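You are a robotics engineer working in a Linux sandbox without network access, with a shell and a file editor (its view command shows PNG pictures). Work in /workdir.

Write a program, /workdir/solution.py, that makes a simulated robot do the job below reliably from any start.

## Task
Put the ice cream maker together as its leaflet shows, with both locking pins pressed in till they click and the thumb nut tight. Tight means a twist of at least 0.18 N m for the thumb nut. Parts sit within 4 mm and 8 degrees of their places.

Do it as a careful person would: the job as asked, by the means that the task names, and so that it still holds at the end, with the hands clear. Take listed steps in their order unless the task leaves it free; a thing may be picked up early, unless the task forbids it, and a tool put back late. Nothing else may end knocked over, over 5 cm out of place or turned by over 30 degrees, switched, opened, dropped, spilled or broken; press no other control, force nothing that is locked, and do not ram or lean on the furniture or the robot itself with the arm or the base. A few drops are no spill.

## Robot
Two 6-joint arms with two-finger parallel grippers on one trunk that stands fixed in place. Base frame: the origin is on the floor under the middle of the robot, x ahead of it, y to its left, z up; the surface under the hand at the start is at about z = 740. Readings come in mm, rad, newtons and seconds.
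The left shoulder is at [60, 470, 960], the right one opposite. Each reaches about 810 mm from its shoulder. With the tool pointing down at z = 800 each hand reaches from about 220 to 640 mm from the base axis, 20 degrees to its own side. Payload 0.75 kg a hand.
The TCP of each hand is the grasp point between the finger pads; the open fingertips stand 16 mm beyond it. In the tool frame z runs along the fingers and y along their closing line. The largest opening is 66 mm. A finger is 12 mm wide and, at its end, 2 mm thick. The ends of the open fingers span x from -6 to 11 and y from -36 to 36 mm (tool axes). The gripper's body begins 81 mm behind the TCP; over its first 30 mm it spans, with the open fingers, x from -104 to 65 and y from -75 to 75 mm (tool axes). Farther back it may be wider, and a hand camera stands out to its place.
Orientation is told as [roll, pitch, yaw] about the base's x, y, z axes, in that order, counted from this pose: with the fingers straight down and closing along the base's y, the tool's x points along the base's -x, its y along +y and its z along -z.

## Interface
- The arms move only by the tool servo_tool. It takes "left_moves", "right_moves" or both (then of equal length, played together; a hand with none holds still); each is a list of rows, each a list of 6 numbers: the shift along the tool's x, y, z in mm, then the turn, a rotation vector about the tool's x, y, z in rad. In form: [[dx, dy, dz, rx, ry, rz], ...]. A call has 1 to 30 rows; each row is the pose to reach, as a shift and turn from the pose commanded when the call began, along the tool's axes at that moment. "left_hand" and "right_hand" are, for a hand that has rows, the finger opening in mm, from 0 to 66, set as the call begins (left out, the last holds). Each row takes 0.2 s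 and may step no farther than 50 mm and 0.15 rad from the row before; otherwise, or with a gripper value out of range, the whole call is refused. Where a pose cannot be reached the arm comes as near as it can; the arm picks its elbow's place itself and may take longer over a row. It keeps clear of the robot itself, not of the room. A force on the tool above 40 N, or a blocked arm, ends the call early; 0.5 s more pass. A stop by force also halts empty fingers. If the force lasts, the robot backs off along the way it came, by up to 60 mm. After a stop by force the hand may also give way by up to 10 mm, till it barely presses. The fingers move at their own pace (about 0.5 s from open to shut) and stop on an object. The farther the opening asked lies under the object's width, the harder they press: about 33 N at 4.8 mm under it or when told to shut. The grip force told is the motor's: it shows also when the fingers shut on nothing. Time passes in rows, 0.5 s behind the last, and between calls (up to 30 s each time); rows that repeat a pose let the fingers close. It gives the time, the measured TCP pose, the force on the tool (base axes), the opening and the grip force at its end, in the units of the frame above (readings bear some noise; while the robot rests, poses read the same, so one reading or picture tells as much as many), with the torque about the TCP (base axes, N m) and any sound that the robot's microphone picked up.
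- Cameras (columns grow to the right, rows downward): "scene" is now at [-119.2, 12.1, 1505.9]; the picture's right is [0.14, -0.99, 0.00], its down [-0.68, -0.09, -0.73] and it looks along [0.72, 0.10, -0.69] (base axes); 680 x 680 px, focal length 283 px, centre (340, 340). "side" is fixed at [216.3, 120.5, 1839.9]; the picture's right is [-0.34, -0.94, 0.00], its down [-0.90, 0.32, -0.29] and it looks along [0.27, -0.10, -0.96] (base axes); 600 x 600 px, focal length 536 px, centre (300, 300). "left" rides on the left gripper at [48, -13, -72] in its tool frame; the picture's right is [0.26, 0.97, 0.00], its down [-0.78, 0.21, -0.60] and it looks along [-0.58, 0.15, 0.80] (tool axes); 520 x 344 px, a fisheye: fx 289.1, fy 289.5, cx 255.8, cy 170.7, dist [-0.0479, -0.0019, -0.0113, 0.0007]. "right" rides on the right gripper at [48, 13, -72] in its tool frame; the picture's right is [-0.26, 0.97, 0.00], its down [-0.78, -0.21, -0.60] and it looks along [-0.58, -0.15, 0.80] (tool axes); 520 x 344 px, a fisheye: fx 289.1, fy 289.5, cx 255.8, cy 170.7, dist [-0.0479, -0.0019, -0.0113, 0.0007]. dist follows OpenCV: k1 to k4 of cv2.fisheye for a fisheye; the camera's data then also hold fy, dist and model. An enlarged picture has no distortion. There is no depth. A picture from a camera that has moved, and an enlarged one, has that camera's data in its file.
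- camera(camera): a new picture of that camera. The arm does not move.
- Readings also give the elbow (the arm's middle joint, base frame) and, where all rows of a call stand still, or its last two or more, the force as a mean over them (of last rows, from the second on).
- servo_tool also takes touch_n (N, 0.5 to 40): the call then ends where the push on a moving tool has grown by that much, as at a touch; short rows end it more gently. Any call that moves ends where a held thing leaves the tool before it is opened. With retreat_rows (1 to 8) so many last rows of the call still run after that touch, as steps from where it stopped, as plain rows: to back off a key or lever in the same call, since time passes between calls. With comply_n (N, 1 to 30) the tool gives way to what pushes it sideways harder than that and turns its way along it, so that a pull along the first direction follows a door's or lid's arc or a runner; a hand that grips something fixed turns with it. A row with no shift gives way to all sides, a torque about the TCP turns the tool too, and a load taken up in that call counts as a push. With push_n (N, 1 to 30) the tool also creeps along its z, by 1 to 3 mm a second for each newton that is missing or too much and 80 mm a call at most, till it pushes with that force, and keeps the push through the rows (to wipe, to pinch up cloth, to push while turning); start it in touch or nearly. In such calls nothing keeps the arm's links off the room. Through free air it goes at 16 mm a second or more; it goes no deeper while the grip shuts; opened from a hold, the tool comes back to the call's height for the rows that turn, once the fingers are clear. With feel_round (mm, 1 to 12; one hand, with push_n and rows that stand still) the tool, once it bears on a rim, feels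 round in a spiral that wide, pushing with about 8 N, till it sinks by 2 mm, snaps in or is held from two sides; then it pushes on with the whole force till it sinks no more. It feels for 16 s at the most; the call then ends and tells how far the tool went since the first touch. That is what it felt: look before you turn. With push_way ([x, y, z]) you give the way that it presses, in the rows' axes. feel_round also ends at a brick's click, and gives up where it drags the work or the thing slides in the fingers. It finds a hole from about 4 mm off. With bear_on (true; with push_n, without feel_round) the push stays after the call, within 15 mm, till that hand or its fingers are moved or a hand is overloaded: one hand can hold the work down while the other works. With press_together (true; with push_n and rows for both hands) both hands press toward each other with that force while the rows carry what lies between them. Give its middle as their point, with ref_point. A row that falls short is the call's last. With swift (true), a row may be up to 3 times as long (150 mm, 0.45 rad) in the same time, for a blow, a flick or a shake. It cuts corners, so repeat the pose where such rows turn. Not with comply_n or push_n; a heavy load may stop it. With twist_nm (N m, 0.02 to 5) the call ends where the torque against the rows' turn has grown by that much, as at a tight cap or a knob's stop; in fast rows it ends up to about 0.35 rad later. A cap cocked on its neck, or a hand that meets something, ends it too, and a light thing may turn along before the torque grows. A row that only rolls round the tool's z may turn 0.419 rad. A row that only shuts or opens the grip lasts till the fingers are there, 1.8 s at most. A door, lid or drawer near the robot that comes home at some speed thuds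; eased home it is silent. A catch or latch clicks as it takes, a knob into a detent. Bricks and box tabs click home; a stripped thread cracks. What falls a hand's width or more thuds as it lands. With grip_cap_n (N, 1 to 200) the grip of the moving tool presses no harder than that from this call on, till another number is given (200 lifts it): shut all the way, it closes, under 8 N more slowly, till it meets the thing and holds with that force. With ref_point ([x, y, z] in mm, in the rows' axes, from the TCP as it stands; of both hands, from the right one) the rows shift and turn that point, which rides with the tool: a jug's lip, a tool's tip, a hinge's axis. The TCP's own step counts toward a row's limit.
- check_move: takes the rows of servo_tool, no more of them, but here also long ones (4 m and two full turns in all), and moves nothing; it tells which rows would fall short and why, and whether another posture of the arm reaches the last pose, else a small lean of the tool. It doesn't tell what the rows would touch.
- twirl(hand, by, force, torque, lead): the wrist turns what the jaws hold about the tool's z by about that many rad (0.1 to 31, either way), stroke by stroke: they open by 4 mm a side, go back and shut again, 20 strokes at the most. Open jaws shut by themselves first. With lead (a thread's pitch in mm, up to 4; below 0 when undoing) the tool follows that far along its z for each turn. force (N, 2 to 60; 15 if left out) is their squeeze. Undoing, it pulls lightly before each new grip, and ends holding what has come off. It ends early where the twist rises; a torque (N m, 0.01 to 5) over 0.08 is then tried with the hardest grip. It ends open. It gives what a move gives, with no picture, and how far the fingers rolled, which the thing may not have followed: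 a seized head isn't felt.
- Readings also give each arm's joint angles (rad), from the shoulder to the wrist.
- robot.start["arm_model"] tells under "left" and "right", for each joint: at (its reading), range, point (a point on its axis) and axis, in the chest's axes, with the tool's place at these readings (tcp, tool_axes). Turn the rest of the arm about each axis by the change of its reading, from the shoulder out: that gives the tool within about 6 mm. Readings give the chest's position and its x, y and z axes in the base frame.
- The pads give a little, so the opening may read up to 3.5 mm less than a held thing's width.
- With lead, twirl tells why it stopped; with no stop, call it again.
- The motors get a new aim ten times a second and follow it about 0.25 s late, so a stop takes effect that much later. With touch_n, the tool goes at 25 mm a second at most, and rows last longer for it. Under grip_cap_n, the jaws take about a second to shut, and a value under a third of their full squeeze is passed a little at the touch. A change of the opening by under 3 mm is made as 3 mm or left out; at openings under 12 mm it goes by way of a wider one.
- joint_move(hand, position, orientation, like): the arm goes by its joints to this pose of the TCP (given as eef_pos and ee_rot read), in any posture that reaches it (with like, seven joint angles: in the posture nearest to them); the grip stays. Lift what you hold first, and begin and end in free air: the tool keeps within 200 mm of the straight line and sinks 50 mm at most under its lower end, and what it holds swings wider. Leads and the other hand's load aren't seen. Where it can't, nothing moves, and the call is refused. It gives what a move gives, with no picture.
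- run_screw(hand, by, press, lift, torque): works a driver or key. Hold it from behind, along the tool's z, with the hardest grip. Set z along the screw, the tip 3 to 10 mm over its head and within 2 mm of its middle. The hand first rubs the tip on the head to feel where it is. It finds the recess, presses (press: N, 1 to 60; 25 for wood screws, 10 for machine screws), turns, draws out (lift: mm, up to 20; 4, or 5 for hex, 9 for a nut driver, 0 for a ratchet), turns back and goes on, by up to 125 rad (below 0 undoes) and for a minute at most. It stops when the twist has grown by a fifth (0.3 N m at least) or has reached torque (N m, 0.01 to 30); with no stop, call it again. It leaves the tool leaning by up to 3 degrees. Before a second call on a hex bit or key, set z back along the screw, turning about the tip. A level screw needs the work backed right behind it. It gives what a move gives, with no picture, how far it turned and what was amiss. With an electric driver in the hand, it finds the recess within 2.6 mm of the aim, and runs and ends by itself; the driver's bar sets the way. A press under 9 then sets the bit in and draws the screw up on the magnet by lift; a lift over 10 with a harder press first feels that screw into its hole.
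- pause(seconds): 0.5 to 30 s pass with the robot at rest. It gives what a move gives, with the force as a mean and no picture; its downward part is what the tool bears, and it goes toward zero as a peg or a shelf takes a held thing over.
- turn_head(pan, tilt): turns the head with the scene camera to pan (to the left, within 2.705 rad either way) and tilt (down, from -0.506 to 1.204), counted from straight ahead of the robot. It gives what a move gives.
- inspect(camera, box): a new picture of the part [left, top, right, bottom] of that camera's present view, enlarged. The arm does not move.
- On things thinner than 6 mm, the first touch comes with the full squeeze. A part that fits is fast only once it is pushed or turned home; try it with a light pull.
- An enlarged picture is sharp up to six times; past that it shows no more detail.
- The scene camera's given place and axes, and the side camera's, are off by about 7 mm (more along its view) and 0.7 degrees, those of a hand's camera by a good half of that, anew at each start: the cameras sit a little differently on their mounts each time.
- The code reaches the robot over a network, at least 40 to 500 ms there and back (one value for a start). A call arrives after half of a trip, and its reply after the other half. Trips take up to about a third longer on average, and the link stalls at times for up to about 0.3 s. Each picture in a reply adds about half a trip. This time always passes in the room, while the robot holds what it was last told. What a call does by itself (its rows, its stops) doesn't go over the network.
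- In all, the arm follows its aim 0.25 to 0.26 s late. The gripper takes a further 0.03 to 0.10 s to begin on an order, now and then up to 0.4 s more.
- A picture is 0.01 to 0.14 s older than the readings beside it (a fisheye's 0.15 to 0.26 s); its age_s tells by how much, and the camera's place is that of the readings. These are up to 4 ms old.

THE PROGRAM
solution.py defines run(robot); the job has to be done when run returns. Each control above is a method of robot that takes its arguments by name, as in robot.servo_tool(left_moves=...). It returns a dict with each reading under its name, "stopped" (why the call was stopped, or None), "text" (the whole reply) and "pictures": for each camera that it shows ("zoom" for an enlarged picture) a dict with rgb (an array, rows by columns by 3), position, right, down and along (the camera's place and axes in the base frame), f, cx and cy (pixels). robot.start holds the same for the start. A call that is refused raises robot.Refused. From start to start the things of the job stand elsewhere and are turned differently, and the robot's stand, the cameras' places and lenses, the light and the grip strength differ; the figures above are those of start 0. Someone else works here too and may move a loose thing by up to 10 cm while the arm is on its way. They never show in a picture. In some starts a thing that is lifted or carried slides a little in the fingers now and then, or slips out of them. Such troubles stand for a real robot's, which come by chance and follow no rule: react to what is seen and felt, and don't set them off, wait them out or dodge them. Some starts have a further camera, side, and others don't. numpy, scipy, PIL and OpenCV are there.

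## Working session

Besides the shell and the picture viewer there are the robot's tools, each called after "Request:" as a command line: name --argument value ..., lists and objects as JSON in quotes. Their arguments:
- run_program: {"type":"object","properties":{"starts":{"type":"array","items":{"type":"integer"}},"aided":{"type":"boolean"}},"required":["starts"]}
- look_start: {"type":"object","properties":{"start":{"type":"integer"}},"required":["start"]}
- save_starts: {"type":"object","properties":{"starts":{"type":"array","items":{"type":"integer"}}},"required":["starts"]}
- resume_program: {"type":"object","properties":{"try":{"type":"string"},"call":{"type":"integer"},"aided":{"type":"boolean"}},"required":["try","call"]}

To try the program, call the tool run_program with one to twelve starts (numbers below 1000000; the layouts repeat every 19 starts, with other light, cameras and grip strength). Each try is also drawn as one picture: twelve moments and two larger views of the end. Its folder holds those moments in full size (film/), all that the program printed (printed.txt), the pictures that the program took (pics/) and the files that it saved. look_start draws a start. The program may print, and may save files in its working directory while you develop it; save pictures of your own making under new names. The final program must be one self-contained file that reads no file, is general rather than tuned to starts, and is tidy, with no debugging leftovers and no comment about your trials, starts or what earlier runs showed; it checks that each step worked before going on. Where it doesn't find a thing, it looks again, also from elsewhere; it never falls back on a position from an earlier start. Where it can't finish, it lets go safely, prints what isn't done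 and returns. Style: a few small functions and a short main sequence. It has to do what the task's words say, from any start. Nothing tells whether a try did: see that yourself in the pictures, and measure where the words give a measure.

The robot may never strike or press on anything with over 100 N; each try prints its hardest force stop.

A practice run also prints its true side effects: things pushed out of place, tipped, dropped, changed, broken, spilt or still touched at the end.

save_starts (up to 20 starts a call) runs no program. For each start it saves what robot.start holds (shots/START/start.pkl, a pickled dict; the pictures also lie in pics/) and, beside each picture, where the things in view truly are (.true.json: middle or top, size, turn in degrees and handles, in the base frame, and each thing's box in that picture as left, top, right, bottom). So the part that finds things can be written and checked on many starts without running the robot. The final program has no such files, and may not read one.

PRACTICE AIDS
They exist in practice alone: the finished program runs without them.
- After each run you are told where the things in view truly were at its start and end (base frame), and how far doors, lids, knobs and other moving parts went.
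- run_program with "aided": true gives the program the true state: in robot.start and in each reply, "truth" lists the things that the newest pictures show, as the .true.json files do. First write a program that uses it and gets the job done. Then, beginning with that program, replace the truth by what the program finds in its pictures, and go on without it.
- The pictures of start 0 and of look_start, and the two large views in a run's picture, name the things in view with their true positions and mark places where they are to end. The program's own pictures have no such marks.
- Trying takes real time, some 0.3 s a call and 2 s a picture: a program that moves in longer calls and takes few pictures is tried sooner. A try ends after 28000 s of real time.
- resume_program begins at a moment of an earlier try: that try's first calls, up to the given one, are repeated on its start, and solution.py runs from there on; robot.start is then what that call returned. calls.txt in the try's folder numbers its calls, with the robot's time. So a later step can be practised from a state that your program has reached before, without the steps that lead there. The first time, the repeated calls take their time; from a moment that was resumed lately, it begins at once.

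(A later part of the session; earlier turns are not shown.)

Request:
run_program --starts '[154,157,158,159,161,162,164,166,153,155,160,165]' --aided true

```text
start 154: the program ran to its end; ended at 1822 s after 694 calls; force stops 6, the hardest at 49 N; side effects: none; picture: runs/035_start154/film.png
truly, at the start (base frame, mm): ice cream tub middle [450.0, 27.0, 818.0], turned 95.0 degrees; ice pack middle [598.0, 310.0, 802.0], turned 116.0 degrees; ice pack middle [603.0, 387.0, 802.0], turned -43.0 degrees; ice pack middle [505.0, 275.0, 808.0], turned 0.0 degrees; ice pack middle [456.0, 228.0, 808.0], turned 65.0 degrees; cream can middle [485.0, -185.0, 803.0], turned -90.0 degrees; dasher middle [485.0, -305.0, 831.0], turned -90.0 degrees; cream can lid middle [360.0, -180.0, 757.0], turned -90.0 degrees; cross bar middle [335.0, 305.0, 765.0], turned -90.0 degrees; hand crank middle [388.0, -280.0, 775.0], turned -149.0 degrees; locking pin middle [401.0, 316.0, 756.0], turned 115.0 degrees; locking pin middle [268.0, 299.0, 748.0], turned -158.0 degrees; thumb nut middle [396.0, 252.0, 754.0], turned 171.0 degrees; cream can tray middle [420.0, -245.0, 753.0], turned -90.0 degrees
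truly, at the end (base frame, mm): ice cream tub middle [311.0, -12.0, 818.0], turned 105.0 degrees; ice pack middle [360.0, -41.0, 816.0], turned 60.0 degrees; ice pack middle [283.0, -60.0, 816.0], turned 153.0 degrees; ice pack middle [262.0, 17.0, 816.0], turned -121.0 degrees; ice pack middle [338.0, 36.0, 816.0], turned -30.0 degrees; cream can middle [310.0, -12.0, 811.0], turned -51.0 degrees; dasher middle [310.0, -13.0, 843.0], turned -41.0 degrees; cream can lid middle [311.0, -12.0, 873.0], turned -69.0 degrees; cross bar middle [310.0, -13.0, 896.0], turned 105.0 degrees; hand crank middle [334.0, -34.0, 932.0], turned -41.0 degrees; locking pin middle [284.0, 84.0, 895.0], turned 72.0 degrees; locking pin middle [336.0, -108.0, 895.0], turned 116.0 degrees; thumb nut middle [249.0, -24.0, 762.0], turned 96.0 degrees; ice pack tray middle [422.0, 305.0, 755.0], turned -90.0 degrees
PUT ASIDE locking pin
Trying again: the thumb nut does not sit in its place
  at call 605
Trying again: the thumb nut is not where it was
  at call 613
Trying again: the right arm stopped: stopped in row 2 (right hand): the force on the tool passed its limit at 40 N (the readings are from after the stop); the commanded pose is now the measured one
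  at call 628
Trying again: the right arm stopped: stopped in row 2 (right hand): the force on the tool passed its limit at 43 N (the readings are from after the stop); the commanded pose is now the measured one
  at call 641
Trying again: the left arm stopped: stopped in row 4 (left hand): the force on the tool passed its limit at 40 N (the readings are from after the stop); the commanded pose is now the measured one
  at call 653
Trying again: the left arm stopped: stopped in row 27 (left hand): the force on the tool passed its limit at 49 N (the readings are from after the stop); the commanded pose is now the measured one
  at call 664
Trying again: the left arm stopped: stopped in row 30 (left hand): the force on the tool passed its limit at 40 N (the readings are from after the stop); the commanded pose is now the measured one
  at call 674
Trying again: the left arm stopped: stopped in row 3 (left hand): the force on the tool passed its limit at 40 N (the readings are from after the stop); the commanded pose is now the measured one
  at call 685
Not fitted: thumb nut
calls 694 pics 169 clock 1819.10 real 7426

start 157: the program ran to its end; ended at 2111 s after 997 calls; force stops 0; side effects: none; picture: runs/035_start157/film.png
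truly, at the start (base frame, mm): ice cream tub middle [509.0, 84.0, 818.0], turned -91.0 degrees; ice pack middle [506.0, 441.0, 808.0], turned -3.0 degrees; ice pack middle [593.0, 391.0, 802.0], turned 31.0 degrees; ice pack middle [498.0, 321.0, 808.0], turned -3.0 degrees; ice pack middle [495.0, 261.0, 808.0], turned -3.0 degrees; cream can middle [511.0, -144.0, 803.0], turned -94.0 degrees; dasher middle [503.0, -264.0, 831.0], turned -94.0 degrees; cream can lid middle [370.0, -131.0, 757.0], turned 137.0 degrees; cross bar middle [320.0, 397.0, 765.0], turned -109.0 degrees; hand crank middle [397.0, -261.0, 775.0], turned -15.0 degrees; locking pin middle [397.0, 398.0, 756.0], turned -144.0 degrees; locking pin middle [439.0, 386.0, 756.0], turned -71.0 degrees; thumb nut middle [325.0, 221.0, 751.0], turned -111.0 degrees; ice pack tray middle [415.0, 356.0, 755.0], turned -93.0 degrees; cream can tray middle [442.0, -199.0, 753.0], turned -94.0 degrees
truly, at the end (base frame, mm): ice cream tub middle [306.0, 14.0, 818.0], turned -51.0 degrees; ice pack middle [251.0, 19.0, 816.0], turned -96.0 degrees; ice pack middle [299.0, -43.0, 816.0], turned -6.0 degrees; ice pack middle [312.0, 69.0, 816.0], turned -6.0 degrees; ice pack middle [362.0, 7.0, 816.0], turned 84.0 degrees; cream can middle [305.0, 15.0, 811.0], turned -69.0 degrees; dasher middle [305.0, 16.0, 843.0], turned -58.0 degrees; cream can lid middle [305.0, 15.0, 873.0], turned 61.0 degrees; cross bar middle [306.0, 15.0, 896.0], turned -51.0 degrees; hand crank middle [322.0, -8.0, 935.0], turned -55.0 degrees; locking pin middle [369.0, -63.0, 894.0], turned 141.0 degrees; locking pin middle [242.0, 92.0, 894.0], turned 85.0 degrees; thumb nut middle [305.0, 16.0, 926.0], turned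 161.0 degrees; ice pack tray middle [416.0, 357.0, 755.0], turned -94.0 degrees
Trying again: the left arm stopped: stopped in row 28 (left hand): the held thing left the tool; the commanded pose is now the measured one
  at call 39
Trying again: the locking pin does not go in
  at call 488
PUT ASIDE locking pin
PUT ASIDE locking pin
Trying again: the locking pin does not go in
  at call 703
PUT ASIDE locking pin
Trying again: the locking pin is not where it was
  at call 726
calls 997 pics 198 clock 2110.90 real 10333

start 158: the program ran to its end; ended at 1750 s after 865 calls; force stops 0; side effects: none; picture: runs/035_start158/film.png
truly, at the start (base frame, mm): ice cream tub middle [518.0, 45.0, 818.0], turned -1.0 degrees; ice pack middle [651.0, 363.0, 802.0], turned -19.0 degrees; ice pack middle [641.0, 305.0, 802.0], turned 9.0 degrees; ice pack middle [555.0, 275.0, 808.0], turned 0.0 degrees; ice pack middle [555.0, 215.0, 808.0], turned 0.0 degrees; cream can middle [535.0, -185.0, 803.0], turned -90.0 degrees; dasher middle [648.0, -318.0, 825.0], turned -124.0 degrees; cream can lid middle [398.0, -161.0, 757.0], turned -25.0 degrees; cross bar middle [354.0, 399.0, 764.0], turned 73.0 degrees; hand crank middle [409.0, -334.0, 775.0], turned 47.0 degrees; locking pin middle [505.0, 321.0, 756.0], turned -46.0 degrees; locking pin middle [448.0, 402.0, 757.0], turned -1.0 degrees; thumb nut middle [493.0, 229.0, 754.0], turned 3.0 degrees; cream can tray middle [470.0, -245.0, 753.0], turned -90.0 degrees
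truly, at the end (base frame, mm): ice cream tub middle [323.0, -1.0, 818.0], turned 0.0 degrees; ice pack middle [363.0, -42.0, 816.0], turned -135.0 degrees; ice pack middle [364.0, 38.0, 816.0], turned 134.0 degrees; ice pack middle [283.0, 38.0, 816.0], turned -137.0 degrees; ice pack middle [284.0, -41.0, 816.0], turned -45.0 degrees; cream can middle [322.0, -1.0, 811.0], turned -61.0 degrees; dasher middle [323.0, -1.0, 843.0], turned 1.0 degrees; cream can lid middle [322.0, -1.0, 873.0], turned -4.0 degrees; cross bar middle [322.0, 0.0, 896.0], turned 0.0 degrees; hand crank middle [291.0, -1.0, 932.0], turned -179.0 degrees; locking pin middle [223.0, -1.0, 895.0], turned -153.0 degrees; locking pin middle [423.0, -1.0, 894.0], turned 59.0 degrees; thumb nut middle [322.0, -1.0, 930.0], turned -158.0 degrees
Trying again: the ice pack does not sit in its place
  at call 172
PUT ASIDE ice pack
Trying again: the ice pack does not sit in its place
  at call 287
PUT ASIDE locking pin
PUT ASIDE locking pin
Trying again: the left arm stopped: stopped in row 5 (left hand): the held thing left the tool; the commanded pose is now the measured one
  at call 727
Trying again: the thumb nut is not between the fingers
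  at call 774
Trying again: the left arm stopped: stopped in row 11 (left hand): the held thing left the tool; the commanded pose is now the measured one
  at call 814
Trying again: the crank is not where it was
  at call 830
Trying again: the crank is not where it was
  at call 844
Trying again: the crank is not where it was
  at call 856
Not fitted: thumb nut
calls 865 pics 196 clock 1748.50 real 6867

start 159: the program ran to its end; ended at 840 s after 435 calls; force stops 0; side effects: none; picture: runs/035_start159/film.png
truly, at the start (base frame, mm): ice cream tub middle [453.0, 72.0, 818.0], turned -91.0 degrees; ice pack middle [393.0, 395.0, 808.0], turned -8.0 degrees; ice pack middle [573.0, 444.0, 802.0], turned 100.0 degrees; ice pack middle [505.0, 325.0, 808.0], turned 0.0 degrees; ice pack middle [505.0, 265.0, 808.0], turned 0.0 degrees; cream can middle [594.0, -164.0, 797.0], turned -16.0 degrees; dasher middle [471.0, -275.0, 831.0], turned -87.0 degrees; cream can lid middle [363.0, -128.0, 757.0], turned 5.0 degrees; cross bar middle [272.0, 340.0, 755.0], turned 90.0 degrees; hand crank middle [356.0, -278.0, 775.0], turned 50.0 degrees; locking pin middle [376.0, 344.0, 756.0], turned 36.0 degrees; locking pin middle [445.0, 409.0, 756.0], turned 93.0 degrees; thumb nut middle [424.0, 311.0, 754.0], turned 57.0 degrees; cream can tray middle [403.0, -219.0, 753.0], turned -87.0 degrees; ice pack tray middle [420.0, 355.0, 755.0], turned -90.0 degrees
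truly, at the end (base frame, mm): ice cream tub middle [312.0, 10.0, 818.0], turned -79.0 degrees; ice pack middle [359.0, -23.0, 816.0], turned -124.0 degrees; ice pack middle [267.0, 41.0, 816.0], turned 57.0 degrees; ice pack middle [343.0, 55.0, 816.0], turned -34.0 degrees; ice pack middle [281.0, -38.0, 816.0], turned -34.0 degrees; cream can middle [313.0, 11.0, 811.0], turned 11.0 degrees; dasher middle [312.0, 10.0, 843.0], turned -79.0 degrees; cream can lid middle [313.0, 10.0, 873.0], turned -31.0 degrees; cross bar middle [245.0, 256.0, 749.0], turned 90.0 degrees; hand crank middle [356.0, -277.0, 775.0], turned 50.0 degrees; locking pin middle [379.0, 338.0, 757.0], turned 36.0 degrees; locking pin middle [451.0, 410.0, 757.0], turned 93.0 degrees; thumb nut middle [424.0, 311.0, 754.0], turned 57.0 degrees; ice pack tray middle [420.0, 355.0, 755.0], turned -90.0 degrees
Trying again: the left hand does not get to its place
  at call 303
Trying again: the cross bar is not where it was
  at call 314
Trying again: the left hand does not get to its place
  at call 337
Trying again: the left hand does not get to its place
  at call 355
Trying again: the left hand does not get to its place
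  at call 373
Trying again: the left hand does not get to its place
  at call 391
Trying again: the left hand does not get to its place
  at call 409
Trying again: the left hand does not get to its place
  at call 427
Not fitted: cross bar, locking pin, crank, thumb nut
calls 435 pics 127 clock 838.50 real 2956

start 161: the program ran to its end; ended at 1479 s after 724 calls; force stops 4, the hardest at 49 N; side effects: none; picture: runs/035_start161/film.png
truly, at the start (base frame, mm): ice cream tub middle [424.0, -16.0, 818.0], turned -91.0 degrees; ice pack middle [386.0, 349.0, 808.0], turned -94.0 degrees; ice pack middle [605.0, 312.0, 802.0], turned -33.0 degrees; ice pack middle [505.0, 225.0, 808.0], turned 0.0 degrees; ice pack middle [440.0, 194.0, 808.0], turned 65.0 degrees; cream can middle [450.0, -286.0, 803.0], turned 174.0 degrees; dasher middle [452.0, -370.0, 831.0], turned -96.0 degrees; cream can lid middle [342.0, -232.0, 757.0], turned -96.0 degrees; cross bar middle [279.0, 313.0, 756.0], turned 90.0 degrees; hand crank middle [311.0, -309.0, 775.0], turned -33.0 degrees; locking pin middle [343.0, 291.0, 756.0], turned -149.0 degrees; locking pin middle [448.0, 271.0, 757.0], turned 119.0 degrees; thumb nut middle [391.0, 185.0, 754.0], turned 86.0 degrees; ice pack tray middle [420.0, 255.0, 755.0], turned -90.0 degrees; cream can tray middle [394.0, -303.0, 753.0], turned -96.0 degrees
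truly, at the end (base frame, mm): ice cream tub middle [330.0, -3.0, 818.0], turned -100.0 degrees; ice pack middle [376.0, 29.0, 816.0], turned -58.0 degrees; ice pack middle [284.0, -35.0, 816.0], turned 125.0 degrees; ice pack middle [364.0, -49.0, 816.0], turned 35.0 degrees; ice pack middle [297.0, 43.0, 816.0], turned 35.0 degrees; cream can middle [331.0, -3.0, 811.0], turned -149.0 degrees; dasher middle [330.0, -2.0, 843.0], turned -113.0 degrees; cream can lid middle [331.0, -2.0, 873.0], turned -75.0 degrees; cross bar middle [331.0, -2.0, 896.0], turned -100.0 degrees; hand crank middle [320.0, -28.0, 935.0], turned -113.0 degrees; locking pin middle [347.0, 95.0, 894.0], turned 104.0 degrees; locking pin middle [312.0, -102.0, 894.0], turned -58.0 degrees; thumb nut middle [330.0, -2.0, 926.0], turned 50.0 degrees; cream can tray middle [394.0, -303.0, 753.0], turned -96.0 degrees
Trying again: the left hand does not get to its place
  at call 291
Trying again: the left arm stopped: stopped in row 3 (left hand): the force on the tool passed its limit at 41 N (the readings are from after the stop); the commanded pose is now the measured one
  at call 307
Trying again: the cross bar is not where it was
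  at call 323
PUT ASIDE locking pin
calls 724 pics 155 clock 1479.20 real 6215

start 162: the program ran to its end; ended at 1643 s after 750 calls; force stops 0; side effects: none; picture: runs/035_start162/film.png
truly, at the start (base frame, mm): ice cream tub middle [526.0, 29.0, 818.0], turned 84.0 degrees; ice pack middle [657.0, 343.0, 802.0], turned 166.0 degrees; ice pack middle [553.0, 332.0, 808.0], turned -5.0 degrees; ice pack middle [547.0, 273.0, 808.0], turned -5.0 degrees; ice pack middle [542.0, 213.0, 808.0], turned -5.0 degrees; cream can middle [505.0, -211.0, 803.0], turned -79.0 degrees; dasher middle [497.0, -306.0, 831.0], turned -86.0 degrees; cream can lid middle [363.0, -190.0, 757.0], turned -86.0 degrees; cross bar middle [377.0, 416.0, 763.0], turned -100.0 degrees; hand crank middle [409.0, -301.0, 775.0], turned -48.0 degrees; locking pin middle [511.0, 375.0, 756.0], turned 68.0 degrees; locking pin middle [438.0, 330.0, 756.0], turned 3.0 degrees; thumb nut middle [482.0, 261.0, 754.0], turned 147.0 degrees; cream can tray middle [428.0, -250.0, 753.0], turned -86.0 degrees; ice pack tray middle [465.0, 310.0, 755.0], turned -95.0 degrees
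truly, at the end (base frame, mm): ice cream tub middle [313.0, -8.0, 818.0], turned 38.0 degrees; ice pack middle [370.0, -16.0, 816.0], turned 82.0 degrees; ice pack middle [322.0, 47.0, 816.0], turned -7.0 degrees; ice pack middle [307.0, -64.0, 816.0], turned -8.0 degrees; ice pack middle [259.0, 0.0, 816.0], turned -98.0 degrees; cream can middle [314.0, -8.0, 811.0], turned -48.0 degrees; dasher middle [315.0, -9.0, 843.0], turned 30.0 degrees; cream can lid middle [314.0, -8.0, 873.0], turned -71.0 degrees; cross bar middle [314.0, -8.0, 896.0], turned -142.0 degrees; hand crank middle [291.0, -24.0, 935.0], turned -149.0 degrees; locking pin middle [234.0, -69.0, 894.0], turned 146.0 degrees; locking pin middle [392.0, 53.0, 894.0], turned 84.0 degrees; thumb nut middle [315.0, -9.0, 926.0], turned -97.0 degrees
Trying again: the right arm stopped: stopped in row 25 (right hand): the held thing left the tool; the commanded pose is now the measured one
  at call 41
PUT ASIDE ice pack
Trying again: the ice pack is not where it was
  at call 204
PUT ASIDE ice pack
Trying again: the right arm stopped: stopped in row 8 (right hand): the held thing left the tool; the commanded pose is now the measured one
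  at call 306
PUT ASIDE locking pin
calls 750 pics 162 clock 1642.70 real 6803

start 164: the program ran to its end; ended at 2098 s after 1026 calls; force stops 0; side effects: none; picture: runs/035_start164/film.png
truly, at the start (base frame, mm): ice cream tub middle [444.0, 79.0, 818.0], turned 2.0 degrees; ice pack middle [640.0, 445.0, 802.0], turned -122.0 degrees; ice pack middle [482.0, 382.0, 808.0], turned 179.0 degrees; ice pack middle [542.0, 312.0, 808.0], turned 1.0 degrees; ice pack middle [543.0, 252.0, 808.0], turned 1.0 degrees; cream can middle [557.0, -148.0, 803.0], turned -90.0 degrees; dasher middle [413.0, -285.0, 831.0], turned -180.0 degrees; cream can lid middle [454.0, -123.0, 757.0], turned 26.0 degrees; cross bar middle [358.0, 370.0, 765.0], turned -99.0 degrees; hand crank middle [488.0, -242.0, 775.0], turned 110.0 degrees; locking pin middle [483.0, 429.0, 756.0], turned 30.0 degrees; locking pin middle [630.0, 353.0, 748.0], turned 145.0 degrees; thumb nut middle [426.0, 304.0, 754.0], turned -22.0 degrees; cream can tray middle [492.0, -208.0, 753.0], turned -90.0 degrees; ice pack tray middle [456.0, 341.0, 755.0], turned -89.0 degrees
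truly, at the end (base frame, mm): ice cream tub middle [278.0, 15.0, 818.0], turned 3.0 degrees; ice pack middle [319.0, -24.0, 816.0], turned -132.0 degrees; ice pack middle [236.0, 51.0, 816.0], turned 48.0 degrees; ice pack middle [316.0, 57.0, 817.0], turned -42.0 degrees; ice pack middle [238.0, -27.0, 816.0], turned -42.0 degrees; cream can middle [277.0, 15.0, 811.0], turned -67.0 degrees; dasher middle [277.0, 15.0, 843.0], turned 178.0 degrees; cream can lid middle [276.0, 16.0, 873.0], turned 38.0 degrees; cross bar middle [277.0, 16.0, 896.0], turned -177.0 degrees; hand crank middle [249.0, 15.0, 935.0], turned -179.0 degrees; locking pin middle [378.0, 21.0, 894.0], turned 47.0 degrees; locking pin middle [178.0, 10.0, 895.0], turned 163.0 degrees; thumb nut middle [277.0, 16.0, 926.0], turned 91.0 degrees; ice pack tray middle [455.0, 340.0, 755.0], turned -89.0 degrees
PUT ASIDE locking pin
Trying again: the left arm stopped: stopped in row 1 (left hand): the held thing left the tool; the commanded pose is now the measured one
  at call 688
Trying again: the left arm stopped: stopped in row 3 (left hand): the held thing left the tool; the commanded pose is now the measured one
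  at call 739
Trying again: the left arm stopped: stopped in row 4 (left hand): the held thing left the tool; the commanded pose is now the measured one
  at call 792
Trying again: the left arm stopped: stopped in row 3 (left hand): the held thing left the tool; the commanded pose is now the measured one
  at call 844
Trying again: the left arm stopped: stopped in row 3 (left hand): the held thing left the tool; the commanded pose is now the measured one
  at call 893
Trying again: the left arm stopped: stopped in row 3 (left hand): the held thing left the tool; the commanded pose is now the measured one
  at call 936
Trying again: the left arm stopped: stopped in row 3 (left hand): the held thing left the tool; the commanded pose is now the measured one
  at call 975
Trying again: the left arm stopped: stopped in row 3 (left hand): the held thing left the tool; the commanded pose is now the measured one
  at call 1014
Not fitted: thumb nut
calls 1026 pics 192 clock 2096.00 real 9805

start 166: the program ran to its end; ended at 2065 s after 1071 calls; force stops 1, the hardest at 40 N; side effects: none; picture: runs/035_start166/film.png
truly, at the start (base frame, mm): ice cream tub middle [444.0, -13.0, 818.0], turned -81.0 degrees; ice pack middle [465.0, 280.0, 808.0], turned -89.0 degrees; ice pack middle [403.0, 291.0, 808.0], turned -177.0 degrees; ice pack middle [505.0, 225.0, 808.0], turned 0.0 degrees; ice pack middle [505.0, 165.0, 808.0], turned 0.0 degrees; cream can middle [458.0, -240.0, 803.0], turned -93.0 degrees; dasher middle [579.0, -333.0, 825.0], turned -80.0 degrees; cream can lid middle [301.0, -385.0, 757.0], turned 84.0 degrees; cross bar middle [335.0, 255.0, 765.0], turned -90.0 degrees; hand crank middle [348.0, -320.0, 775.0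], turned 171.0 degrees; locking pin middle [399.0, 342.0, 756.0], turned -144.0 degrees; locking pin middle [585.0, 338.0, 748.0], turned -84.0 degrees; thumb nut middle [281.0, 119.0, 751.0], turned 148.0 degrees; ice pack tray middle [420.0, 255.0, 755.0], turned -90.0 degrees; cream can tray middle [390.0, -297.0, 753.0], turned -93.0 degrees; ice cream maker leaflet middle [727.0, 47.0, 873.0], turned -81.0 degrees
truly, at the end (base frame, mm): ice cream tub middle [282.0, -2.0, 818.0], turned -58.0 degrees; ice pack middle [271.0, -58.0, 816.0], turned 167.0 degrees; ice pack middle [294.0, 52.0, 816.0], turned 167.0 degrees; ice pack middle [228.0, 11.0, 816.0], turned -102.0 degrees; ice pack middle [338.0, -16.0, 816.0], turned 77.0 degrees; cream can middle [283.0, -1.0, 811.0], turned -5.0 degrees; dasher middle [283.0, -1.0, 843.0], turned -58.0 degrees; cream can lid middle [282.0, -1.0, 873.0], turned -111.0 degrees; cross bar middle [283.0, -2.0, 896.0], turned 122.0 degrees; hand crank middle [299.0, -25.0, 935.0], turned -57.0 degrees; locking pin middle [336.0, -86.0, 894.0], turned -142.0 degrees; locking pin middle [228.0, 83.0, 894.0], turned 75.0 degrees; thumb nut middle [283.0, -1.0, 926.0], turned 82.0 degrees; cream can tray middle [390.0, -297.0, 753.0], turned -93.0 degrees
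Trying again: the locking pin is not where it should be
  at call 465
PUT ASIDE locking pin
Trying again: the locking pin does not go in
  at call 592
PUT ASIDE locking pin
Trying again: the thumb nut is not where it was
  at call 802
Trying again: the left arm stopped: stopped in row 10 (left hand): the force on the tool passed its limit at 40 N (the readings are from after the stop); the commanded pose is now the measured one
  at call 829
Trying again: the left arm stopped: stopped in row 9 (left hand): the held thing left the tool; the commanded pose is now the measured one
  at call 962
calls 1071 pics 207 clock 2065.00 real 10809

start 153: the program ran to its end; ended at 1449 s after 743 calls; force stops 0; side effects: none; picture: runs/035_start153/film.png
truly, at the start (base frame, mm): ice cream tub middle [488.0, 38.0, 818.0], turned -166.0 degrees; ice pack middle [592.0, 310.0, 802.0], turned -177.0 degrees; ice pack middle [505.0, 335.0, 808.0], turned 0.0 degrees; ice pack middle [505.0, 275.0, 808.0], turned 0.0 degrees; ice pack middle [505.0, 215.0, 808.0], turned 0.0 degrees; cream can middle [489.0, -190.0, 803.0], turned -94.0 degrees; dasher middle [481.0, -310.0, 831.0], turned -94.0 degrees; cream can lid middle [365.0, -176.0, 757.0], turned -94.0 degrees; cross bar middle [358.0, 399.0, 764.0], turned 59.0 degrees; hand crank middle [375.0, -307.0, 775.0], turned 32.0 degrees; locking pin middle [534.0, 375.0, 756.0], turned 47.0 degrees; locking pin middle [620.0, 392.0, 748.0], turned 49.0 degrees; thumb nut middle [415.0, 235.0, 754.0], turned 180.0 degrees; cream can tray middle [420.0, -245.0, 753.0], turned -94.0 degrees; ice pack tray middle [420.0, 305.0, 755.0], turned -90.0 degrees
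truly, at the end (base frame, mm): ice cream tub middle [316.0, -8.0, 818.0], turned -174.0 degrees; ice pack middle [283.0, -51.0, 816.0], turned 141.0 degrees; ice pack middle [273.0, 28.0, 816.0], turned -129.0 degrees; ice pack middle [354.0, 36.0, 816.0], turned -39.0 degrees; ice pack middle [361.0, -44.0, 816.0], turned 51.0 degrees; cream can middle [317.0, -8.0, 811.0], turned -67.0 degrees; dasher middle [318.0, -8.0, 843.0], turned 4.0 degrees; cream can lid middle [318.0, -8.0, 873.0], turned -77.0 degrees; cross bar middle [318.0, -8.0, 896.0], turned -174.0 degrees; hand crank middle [290.0, -11.0, 935.0], turned -174.0 degrees; locking pin middle [218.0, -18.0, 895.0], turned -177.0 degrees; locking pin middle [416.0, 3.0, 895.0], turned 70.0 degrees; thumb nut middle [318.0, -8.0, 926.0], turned -119.0 degrees; ice pack tray middle [411.0, 301.0, 755.0], turned -90.0 degrees
Trying again: the left hand does not get to its place
  at call 395
PUT ASIDE locking pin
calls 743 pics 143 clock 1449.40 real 6645

start 155: the program ran to its end; ended at 2142 s after 1153 calls; force stops 0; side effects: none; picture: runs/035_start155/film.png
truly, at the start (base frame, mm): ice cream tub middle [500.0, 34.0, 818.0], turned 11.0 degrees; ice pack middle [431.0, 318.0, 808.0], turned -105.0 degrees; ice pack middle [496.0, 390.0, 808.0], turned 99.0 degrees; ice pack middle [555.0, 275.0, 808.0], turned 0.0 degrees; ice pack middle [555.0, 215.0, 808.0], turned 0.0 degrees; cream can middle [482.0, -202.0, 803.0], turned 2.0 degrees; dasher middle [646.0, -259.0, 825.0], turned -128.0 degrees; cream can lid middle [385.0, -168.0, 757.0], turned -93.0 degrees; cross bar middle [333.0, 396.0, 760.0], turned -72.0 degrees; hand crank middle [402.0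, -316.0, 775.0], turned 70.0 degrees; locking pin middle [475.0, 322.0, 757.0], turned -123.0 degrees; locking pin middle [608.0, 367.0, 753.0], turned -14.0 degrees; thumb nut middle [438.0, 262.0, 754.0], turned 91.0 degrees; cream can tray middle [441.0, -237.0, 753.0], turned -93.0 degrees; ice pack tray middle [470.0, 305.0, 755.0], turned -90.0 degrees
truly, at the end (base frame, mm): ice cream tub middle [319.0, 0.0, 818.0], turned 15.0 degrees; ice pack middle [347.0, 47.0, 816.0], turned 149.0 degrees; ice pack middle [270.0, 27.0, 816.0], turned 60.0 degrees; ice pack middle [368.0, -31.0, 816.0], turned 60.0 degrees; ice pack middle [290.0, -50.0, 816.0], turned -30.0 degrees; cream can middle [318.0, -1.0, 811.0], turned 41.0 degrees; dasher middle [318.0, -2.0, 843.0], turned -173.0 degrees; cream can lid middle [318.0, -1.0, 873.0], turned -77.0 degrees; cross bar middle [318.0, -2.0, 896.0], turned -165.0 degrees; hand crank middle [290.0, -7.0, 935.0], turned -171.0 degrees; locking pin middle [222.0, -26.0, 894.0], turned -179.0 degrees; locking pin middle [416.0, 25.0, 894.0], turned 62.0 degrees; thumb nut middle [318.0, -2.0, 926.0], turned -171.0 degrees
Trying again: the tub is not where it was
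  at call 34
PUT ASIDE locking pin
Trying again: the locking pin does not go in
  at call 505
PUT ASIDE locking pin
Trying again: the locking pin does not go in
  at call 630
PUT ASIDE locking pin
Trying again: the locking pin does not go in
  at call 751
PUT ASIDE locking pin
Trying again: the left arm stopped: stopped in row 3 (left hand): the held thing left the tool; the commanded pose is now the measured one
  at call 1065
calls 1153 pics 205 clock 2142.30 real 11124

start 160: the program ran to its end; ended at 1055 s after 429 calls; force stops 1, the hardest at 40 N; side effects: ic bridge on the floor; picture: runs/035_start160/film.png
truly, at the start (base frame, mm): ice cream tub middle [416.0, -70.0, 818.0], turned -91.0 degrees; ice pack middle [592.0, 275.0, 802.0], turned 178.0 degrees; ice pack middle [417.0, 225.0, 808.0], turned 179.0 degrees; ice pack middle [505.0, 175.0, 808.0], turned 0.0 degrees; ice pack middle [407.0, 175.0, 808.0], turned -179.0 degrees; cream can middle [485.0, -285.0, 803.0], turned -90.0 degrees; dasher middle [597.0, -330.0, 825.0], turned 15.0 degrees; cream can lid middle [363.0, -267.0, 757.0], turned -38.0 degrees; cross bar middle [335.0, 205.0, 765.0], turned -90.0 degrees; hand crank middle [331.0, -411.0, 775.0], turned 87.0 degrees; locking pin middle [604.0, 202.0, 748.0], turned 135.0 degrees; locking pin middle [415.0, 315.0, 756.0], turned 27.0 degrees; thumb nut middle [503.0, 346.0, 751.0], turned -13.0 degrees; cream can tray middle [420.0, -345.0, 753.0], turned -90.0 degrees; ice pack tray middle [420.0, 205.0, 755.0], turned -90.0 degrees
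truly, at the end (base frame, mm): ice cream tub middle [322.0, -8.0, 818.0], turned -96.0 degrees; ice pack middle [280.0, -44.0, 816.0], turned 129.0 degrees; ice pack middle [366.0, 26.0, 816.0], turned 129.0 degrees; ice pack middle [359.0, -52.0, 816.0], turned 39.0 degrees; ice pack middle [287.0, 34.0, 816.0], turned -141.0 degrees; cream can middle [322.0, -9.0, 811.0], turned -48.0 degrees; dasher middle [322.0, -10.0, 843.0], turned 86.0 degrees; cream can lid middle [322.0, -9.0, 873.0], turned -15.0 degrees; cross bar middle [146.0, 328.0, 9.0], turned -153.0 degrees; hand crank middle [331.0, -411.0, 775.0], turned 87.0 degrees; locking pin middle [604.0, 202.0, 748.0], turned 135.0 degrees; locking pin middle [406.0, 310.0, 757.0], turned -65.0 degrees; thumb nut middle [503.0, 346.0, 751.0], turned -14.0 degrees; cream can tray middle [420.0, -345.0, 753.0], turned -90.0 degrees
Trying again: the left arm stopped: stopped in row 6 (left hand): the force on the tool passed its limit at 40 N (the readings are from after the stop); the commanded pose is now the measured one
  at call 323
PUT ASIDE cross bar
Trying again: the cross bar is not where it was
  at call 344
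Trying again: the cross bar is out of reach
  at call 398
Trying again: the cross bar is out of reach
  at call 404
Trying again: the cross bar is out of reach
  at call 409
Trying again: the cross bar is out of reach
  at call 414
Trying again: the cross bar is out of reach
  at call 419
Trying again: the cross bar is out of reach
  at call 424
Not fitted: cross bar, locking pin, crank, thumb nut
calls 429 pics 137 clock 1052.90 real 3841

start 165: the program ran to its end; ended at 1568 s after 721 calls; force stops 0; side effects: none; picture: runs/035_start165/film.png
truly, at the start (base frame, mm): ice cream tub middle [489.0, 35.0, 818.0], turned 169.0 degrees; ice pack middle [383.0, 360.0, 808.0], turned 51.0 degrees; ice pack middle [445.0, 307.0, 808.0], turned -76.0 degrees; ice pack middle [505.0, 275.0, 808.0], turned 0.0 degrees; ice pack middle [365.0, 202.0, 808.0], turned 140.0 degrees; cream can middle [457.0, -196.0, 803.0], turned -95.0 degrees; dasher middle [594.0, -232.0, 825.0], turned -65.0 degrees; cream can lid middle [353.0, -156.0, 757.0], turned -36.0 degrees; cross bar middle [294.0, 377.0, 762.0], turned -88.0 degrees; hand crank middle [336.0, -330.0, 775.0], turned -15.0 degrees; locking pin middle [595.0, 317.0, 749.0], turned 138.0 degrees; locking pin middle [454.0, 389.0, 756.0], turned -150.0 degrees; thumb nut middle [394.0, 277.0, 754.0], turned 87.0 degrees; cream can tray middle [387.0, -250.0, 753.0], turned -95.0 degrees; ice pack tray middle [420.0, 305.0, 755.0], turned -90.0 degrees
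truly, at the end (base frame, mm): ice cream tub middle [295.0, 25.0, 818.0], turned 171.0 degrees; ice pack middle [251.0, -8.0, 816.0], turned -53.0 degrees; ice pack middle [262.0, 70.0, 816.0], turned -144.0 degrees; ice pack middle [327.0, -21.0, 816.0], turned 37.0 degrees; ice pack middle [340.0, 59.0, 816.0], turned 127.0 degrees; cream can middle [294.0, 25.0, 811.0], turned -71.0 degrees; dasher middle [294.0, 25.0, 843.0], turned -6.0 degrees; cream can lid middle [294.0, 25.0, 873.0], turned -30.0 degrees; cross bar middle [295.0, 25.0, 896.0], turned 171.0 degrees; hand crank middle [265.0, 26.0, 935.0], turned 178.0 degrees; locking pin middle [393.0, 10.0, 894.0], turned 142.0 degrees; locking pin middle [196.0, 40.0, 894.0], turned 48.0 degrees; thumb nut middle [294.0, 25.0, 926.0], turned -136.0 degrees; ice pack tray middle [422.0, 305.0, 755.0], turned -90.0 degrees
PUT ASIDE locking pin
Trying again: the left arm stopped: stopped in row 11 (left hand): the held thing left the tool; the commanded pose is now the measured one
  at call 553
Trying again: the left arm stopped: stopped in row 4 (left hand): the held thing left the tool; the commanded pose is now the measured one
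  at call 658
calls 721 pics 153 clock 1568.20 real 6446
```

```bash
cd /workdir && for s in 164 165 158 166 155; do echo "== $s"; grep -n "held thing left" runs/035_start$s/log.txt | grep TEXT | cut -c1-30; done; n=$(grep -n "held thing left" runs/035_start164/log.txt | head -1 | cut -d: -f1); sed -n "$((n-45)),$((n+2))p" runs/035_start164/log.txt | cut -c1-150
```

```text
== 164
1042:[688 1426 6244] TEXT serv
1095:[739 1526 6837] TEXT serv
1151:[792 1630 7397] TEXT serv
1205:[844 1729 7932] TEXT serv
1256:[893 1823 8479] TEXT serv
1303:[936 1907 8911] TEXT serv
1347:[975 1988 9293] TEXT serv
1391:[1014 2070 9691] TEXT ser
== 165
906:[553 1222 4724] TEXT servo
1002:[658 1428 5801] TEXT serv
== 158
1144:[727 1452 5612] TEXT serv
1236:[814 1632 6366] TEXT serv
== 166
1418:[962 1861 9452] TEXT serv
== 155
1561:[1065 1982 10135] TEXT se
[637 1347 5641]   roll 0.10 0.08 0.09 25.20 [308.6  12.4 939.8]
[638 1348 5656]   roll 0.55 0.06 0.55 25.20 [308.1  12.3 940. ]
[639 1350 5669]   roll 1.00 0.03 1.00 25.20 [308.   12.3 939.8]
[640 1351 5684]   roll 1.45 0.06 1.44 25.20 [308.   12.5 939.7]
[641 1353 5696]   roll 1.90 0.01 1.90 25.20 [307.8  12.8 939.5]
[642 1354 5707]   roll 2.35 0.02 2.34 25.20 [307.7  13.1 939.1]
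[643 1355 5716]   roll 2.60 0.02 2.59 25.20 [307.8  13.1 939. ]
[645 1358 5732] grip left 35 35.00 0.00 [1.8, -3.2, -3.0]
[647 1364 5745]   roll -2.60 -0.05 -2.60 35.00 [309.2  13.9 941.3]
[648 1366 5748]   move left 1 [309.  13. 941.] err [1.1 0.4 1.1] w 35.00
[649 1367 5752]   move left 1 [308.  13. 938.] err [-0.1  0.6 -1.9] w 35.00
[650 1369 5756]   move left 1 [308.  13. 943.] err [0.2 0.1 3. ] w 35.00
[651 1370 5760]   move left 1 [308.  11. 943.] err [ 0.6 -1.2  2.9] w 35.00
[652 1372 5764]   move left 1 [309.  14. 940.] err [1.4 1.1 0.5] w 35.00
[653 1373 5772] grip left 0 26.20 33.70 [-4.3, 6.0, 0.5]
[655 1376 5797]   roll -2.15 0.06 -2.16 26.20 [308.6  13.6 940.1]
[656 1378 5807]   roll -1.70 0.05 -1.71 25.90 [308.6  13.5 940. ]
[657 1379 5817]   roll -1.25 0.07 -1.26 25.90 [308.7  13.3 939.9]
[658 1381 5828]   roll -0.80 0.02 -0.81 25.90 [308.6  13.  939.9]
[659 1382 5838]   roll -0.35 0.07 -0.36 25.90 [308.4  12.9 939.8]
[660 1384 5852]   roll 0.10 0.05 0.09 25.90 [308.1  12.8 939.6]
[661 1385 5864]   roll 0.55 0.03 0.54 25.90 [308.1  12.8 939.5]
[662 1387 5878]   roll 1.00 0.05 0.99 25.90 [307.9  12.9 939.4]
[663 1388 5891]   roll 1.45 0.05 1.44 25.20 [308.1  13.3 938.7]
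[664 1390 5904]   roll 1.90 0.08 1.89 25.20 [308.1  13.3 938.5]
[665 1391 5919]   roll 2.35 0.02 2.34 25.20 [308.   13.2 938.4]
[666 1392 5931]   roll 2.60 0.06 2.59 25.20 [308.   13.1 938.3]
[668 1396 5952] grip left 35 35.30 0.10 [0.5, -1.1, -2.1]
[670 1401 5968]   roll -2.60 -0.00 -2.60 35.30 [308.2  13.5 939. ]
[671 1403 5980] grip left 0 26.20 32.90 [5.1, -9.1, 1.1]
[673 1406 6007]   roll -2.15 0.05 -2.16 26.20 [308.3  13.6 938.6]
[674 1407 6020]   roll -1.70 0.06 -1.71 26.20 [308.5  13.5 938.5]
[675 1409 6034]   roll -1.25 0.01 -1.26 26.20 [308.4  13.4 938.4]
[676 1410 6048]   roll -0.80 0.25 -0.83 25.20 [308.1  13.2 937.3]
[677 1412 6061]   roll -0.60 0.37 -0.63 25.20 [307.4  12.6 936.9]
[678 1413 6073]   roll -0.40 0.38 -0.43 25.70 [307.   12.3 935.9]
[679 1414 6087]   roll -0.20 0.14 -0.22 25.70 [306.   13.3 935.5]
[680 1416 6106]   roll -0.00 0.14 -0.02 25.70 [306.3  13.8 935.4]
[681 1417 6125]   roll 0.20 0.11 0.19 25.20 [307.2  14.7 935.1]
[682 1418 6147]   roll 0.65 0.20 0.63 24.70 [309.4  15.8 935.2]
[683 1420 6164]   roll 0.85 0.22 0.83 24.50 [309.6  16.3 934.9]
[684 1421 6182]   roll 1.05 0.22 1.03 24.70 [310.4  16.  935. ]
[685 1422 6197]   roll 1.25 0.21 1.24 24.20 [311.3  16.3 934.8]
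[686 1424 6213]   roll 1.45 -0.03 1.44 21.10 [314.2  17.6 934. ]
[687 1425 6232]   roll 1.90 0.24 1.88 12.50 [319.8  18.1 934.8]
[688 1426 6244] TEXT servo_tool ["left joints allow a turn about the tool's z of: [1.047, -4.887]", 'stopped in row 1 (left hand): the held thing left
[688 1426 6244] Trouble: the left arm stopped: stopped in row 1 (left hand): the held thing left the tool; the commanded pose is now the measured one
[688 1426 6244] CHECKPOINT trouble_688 call 688
```

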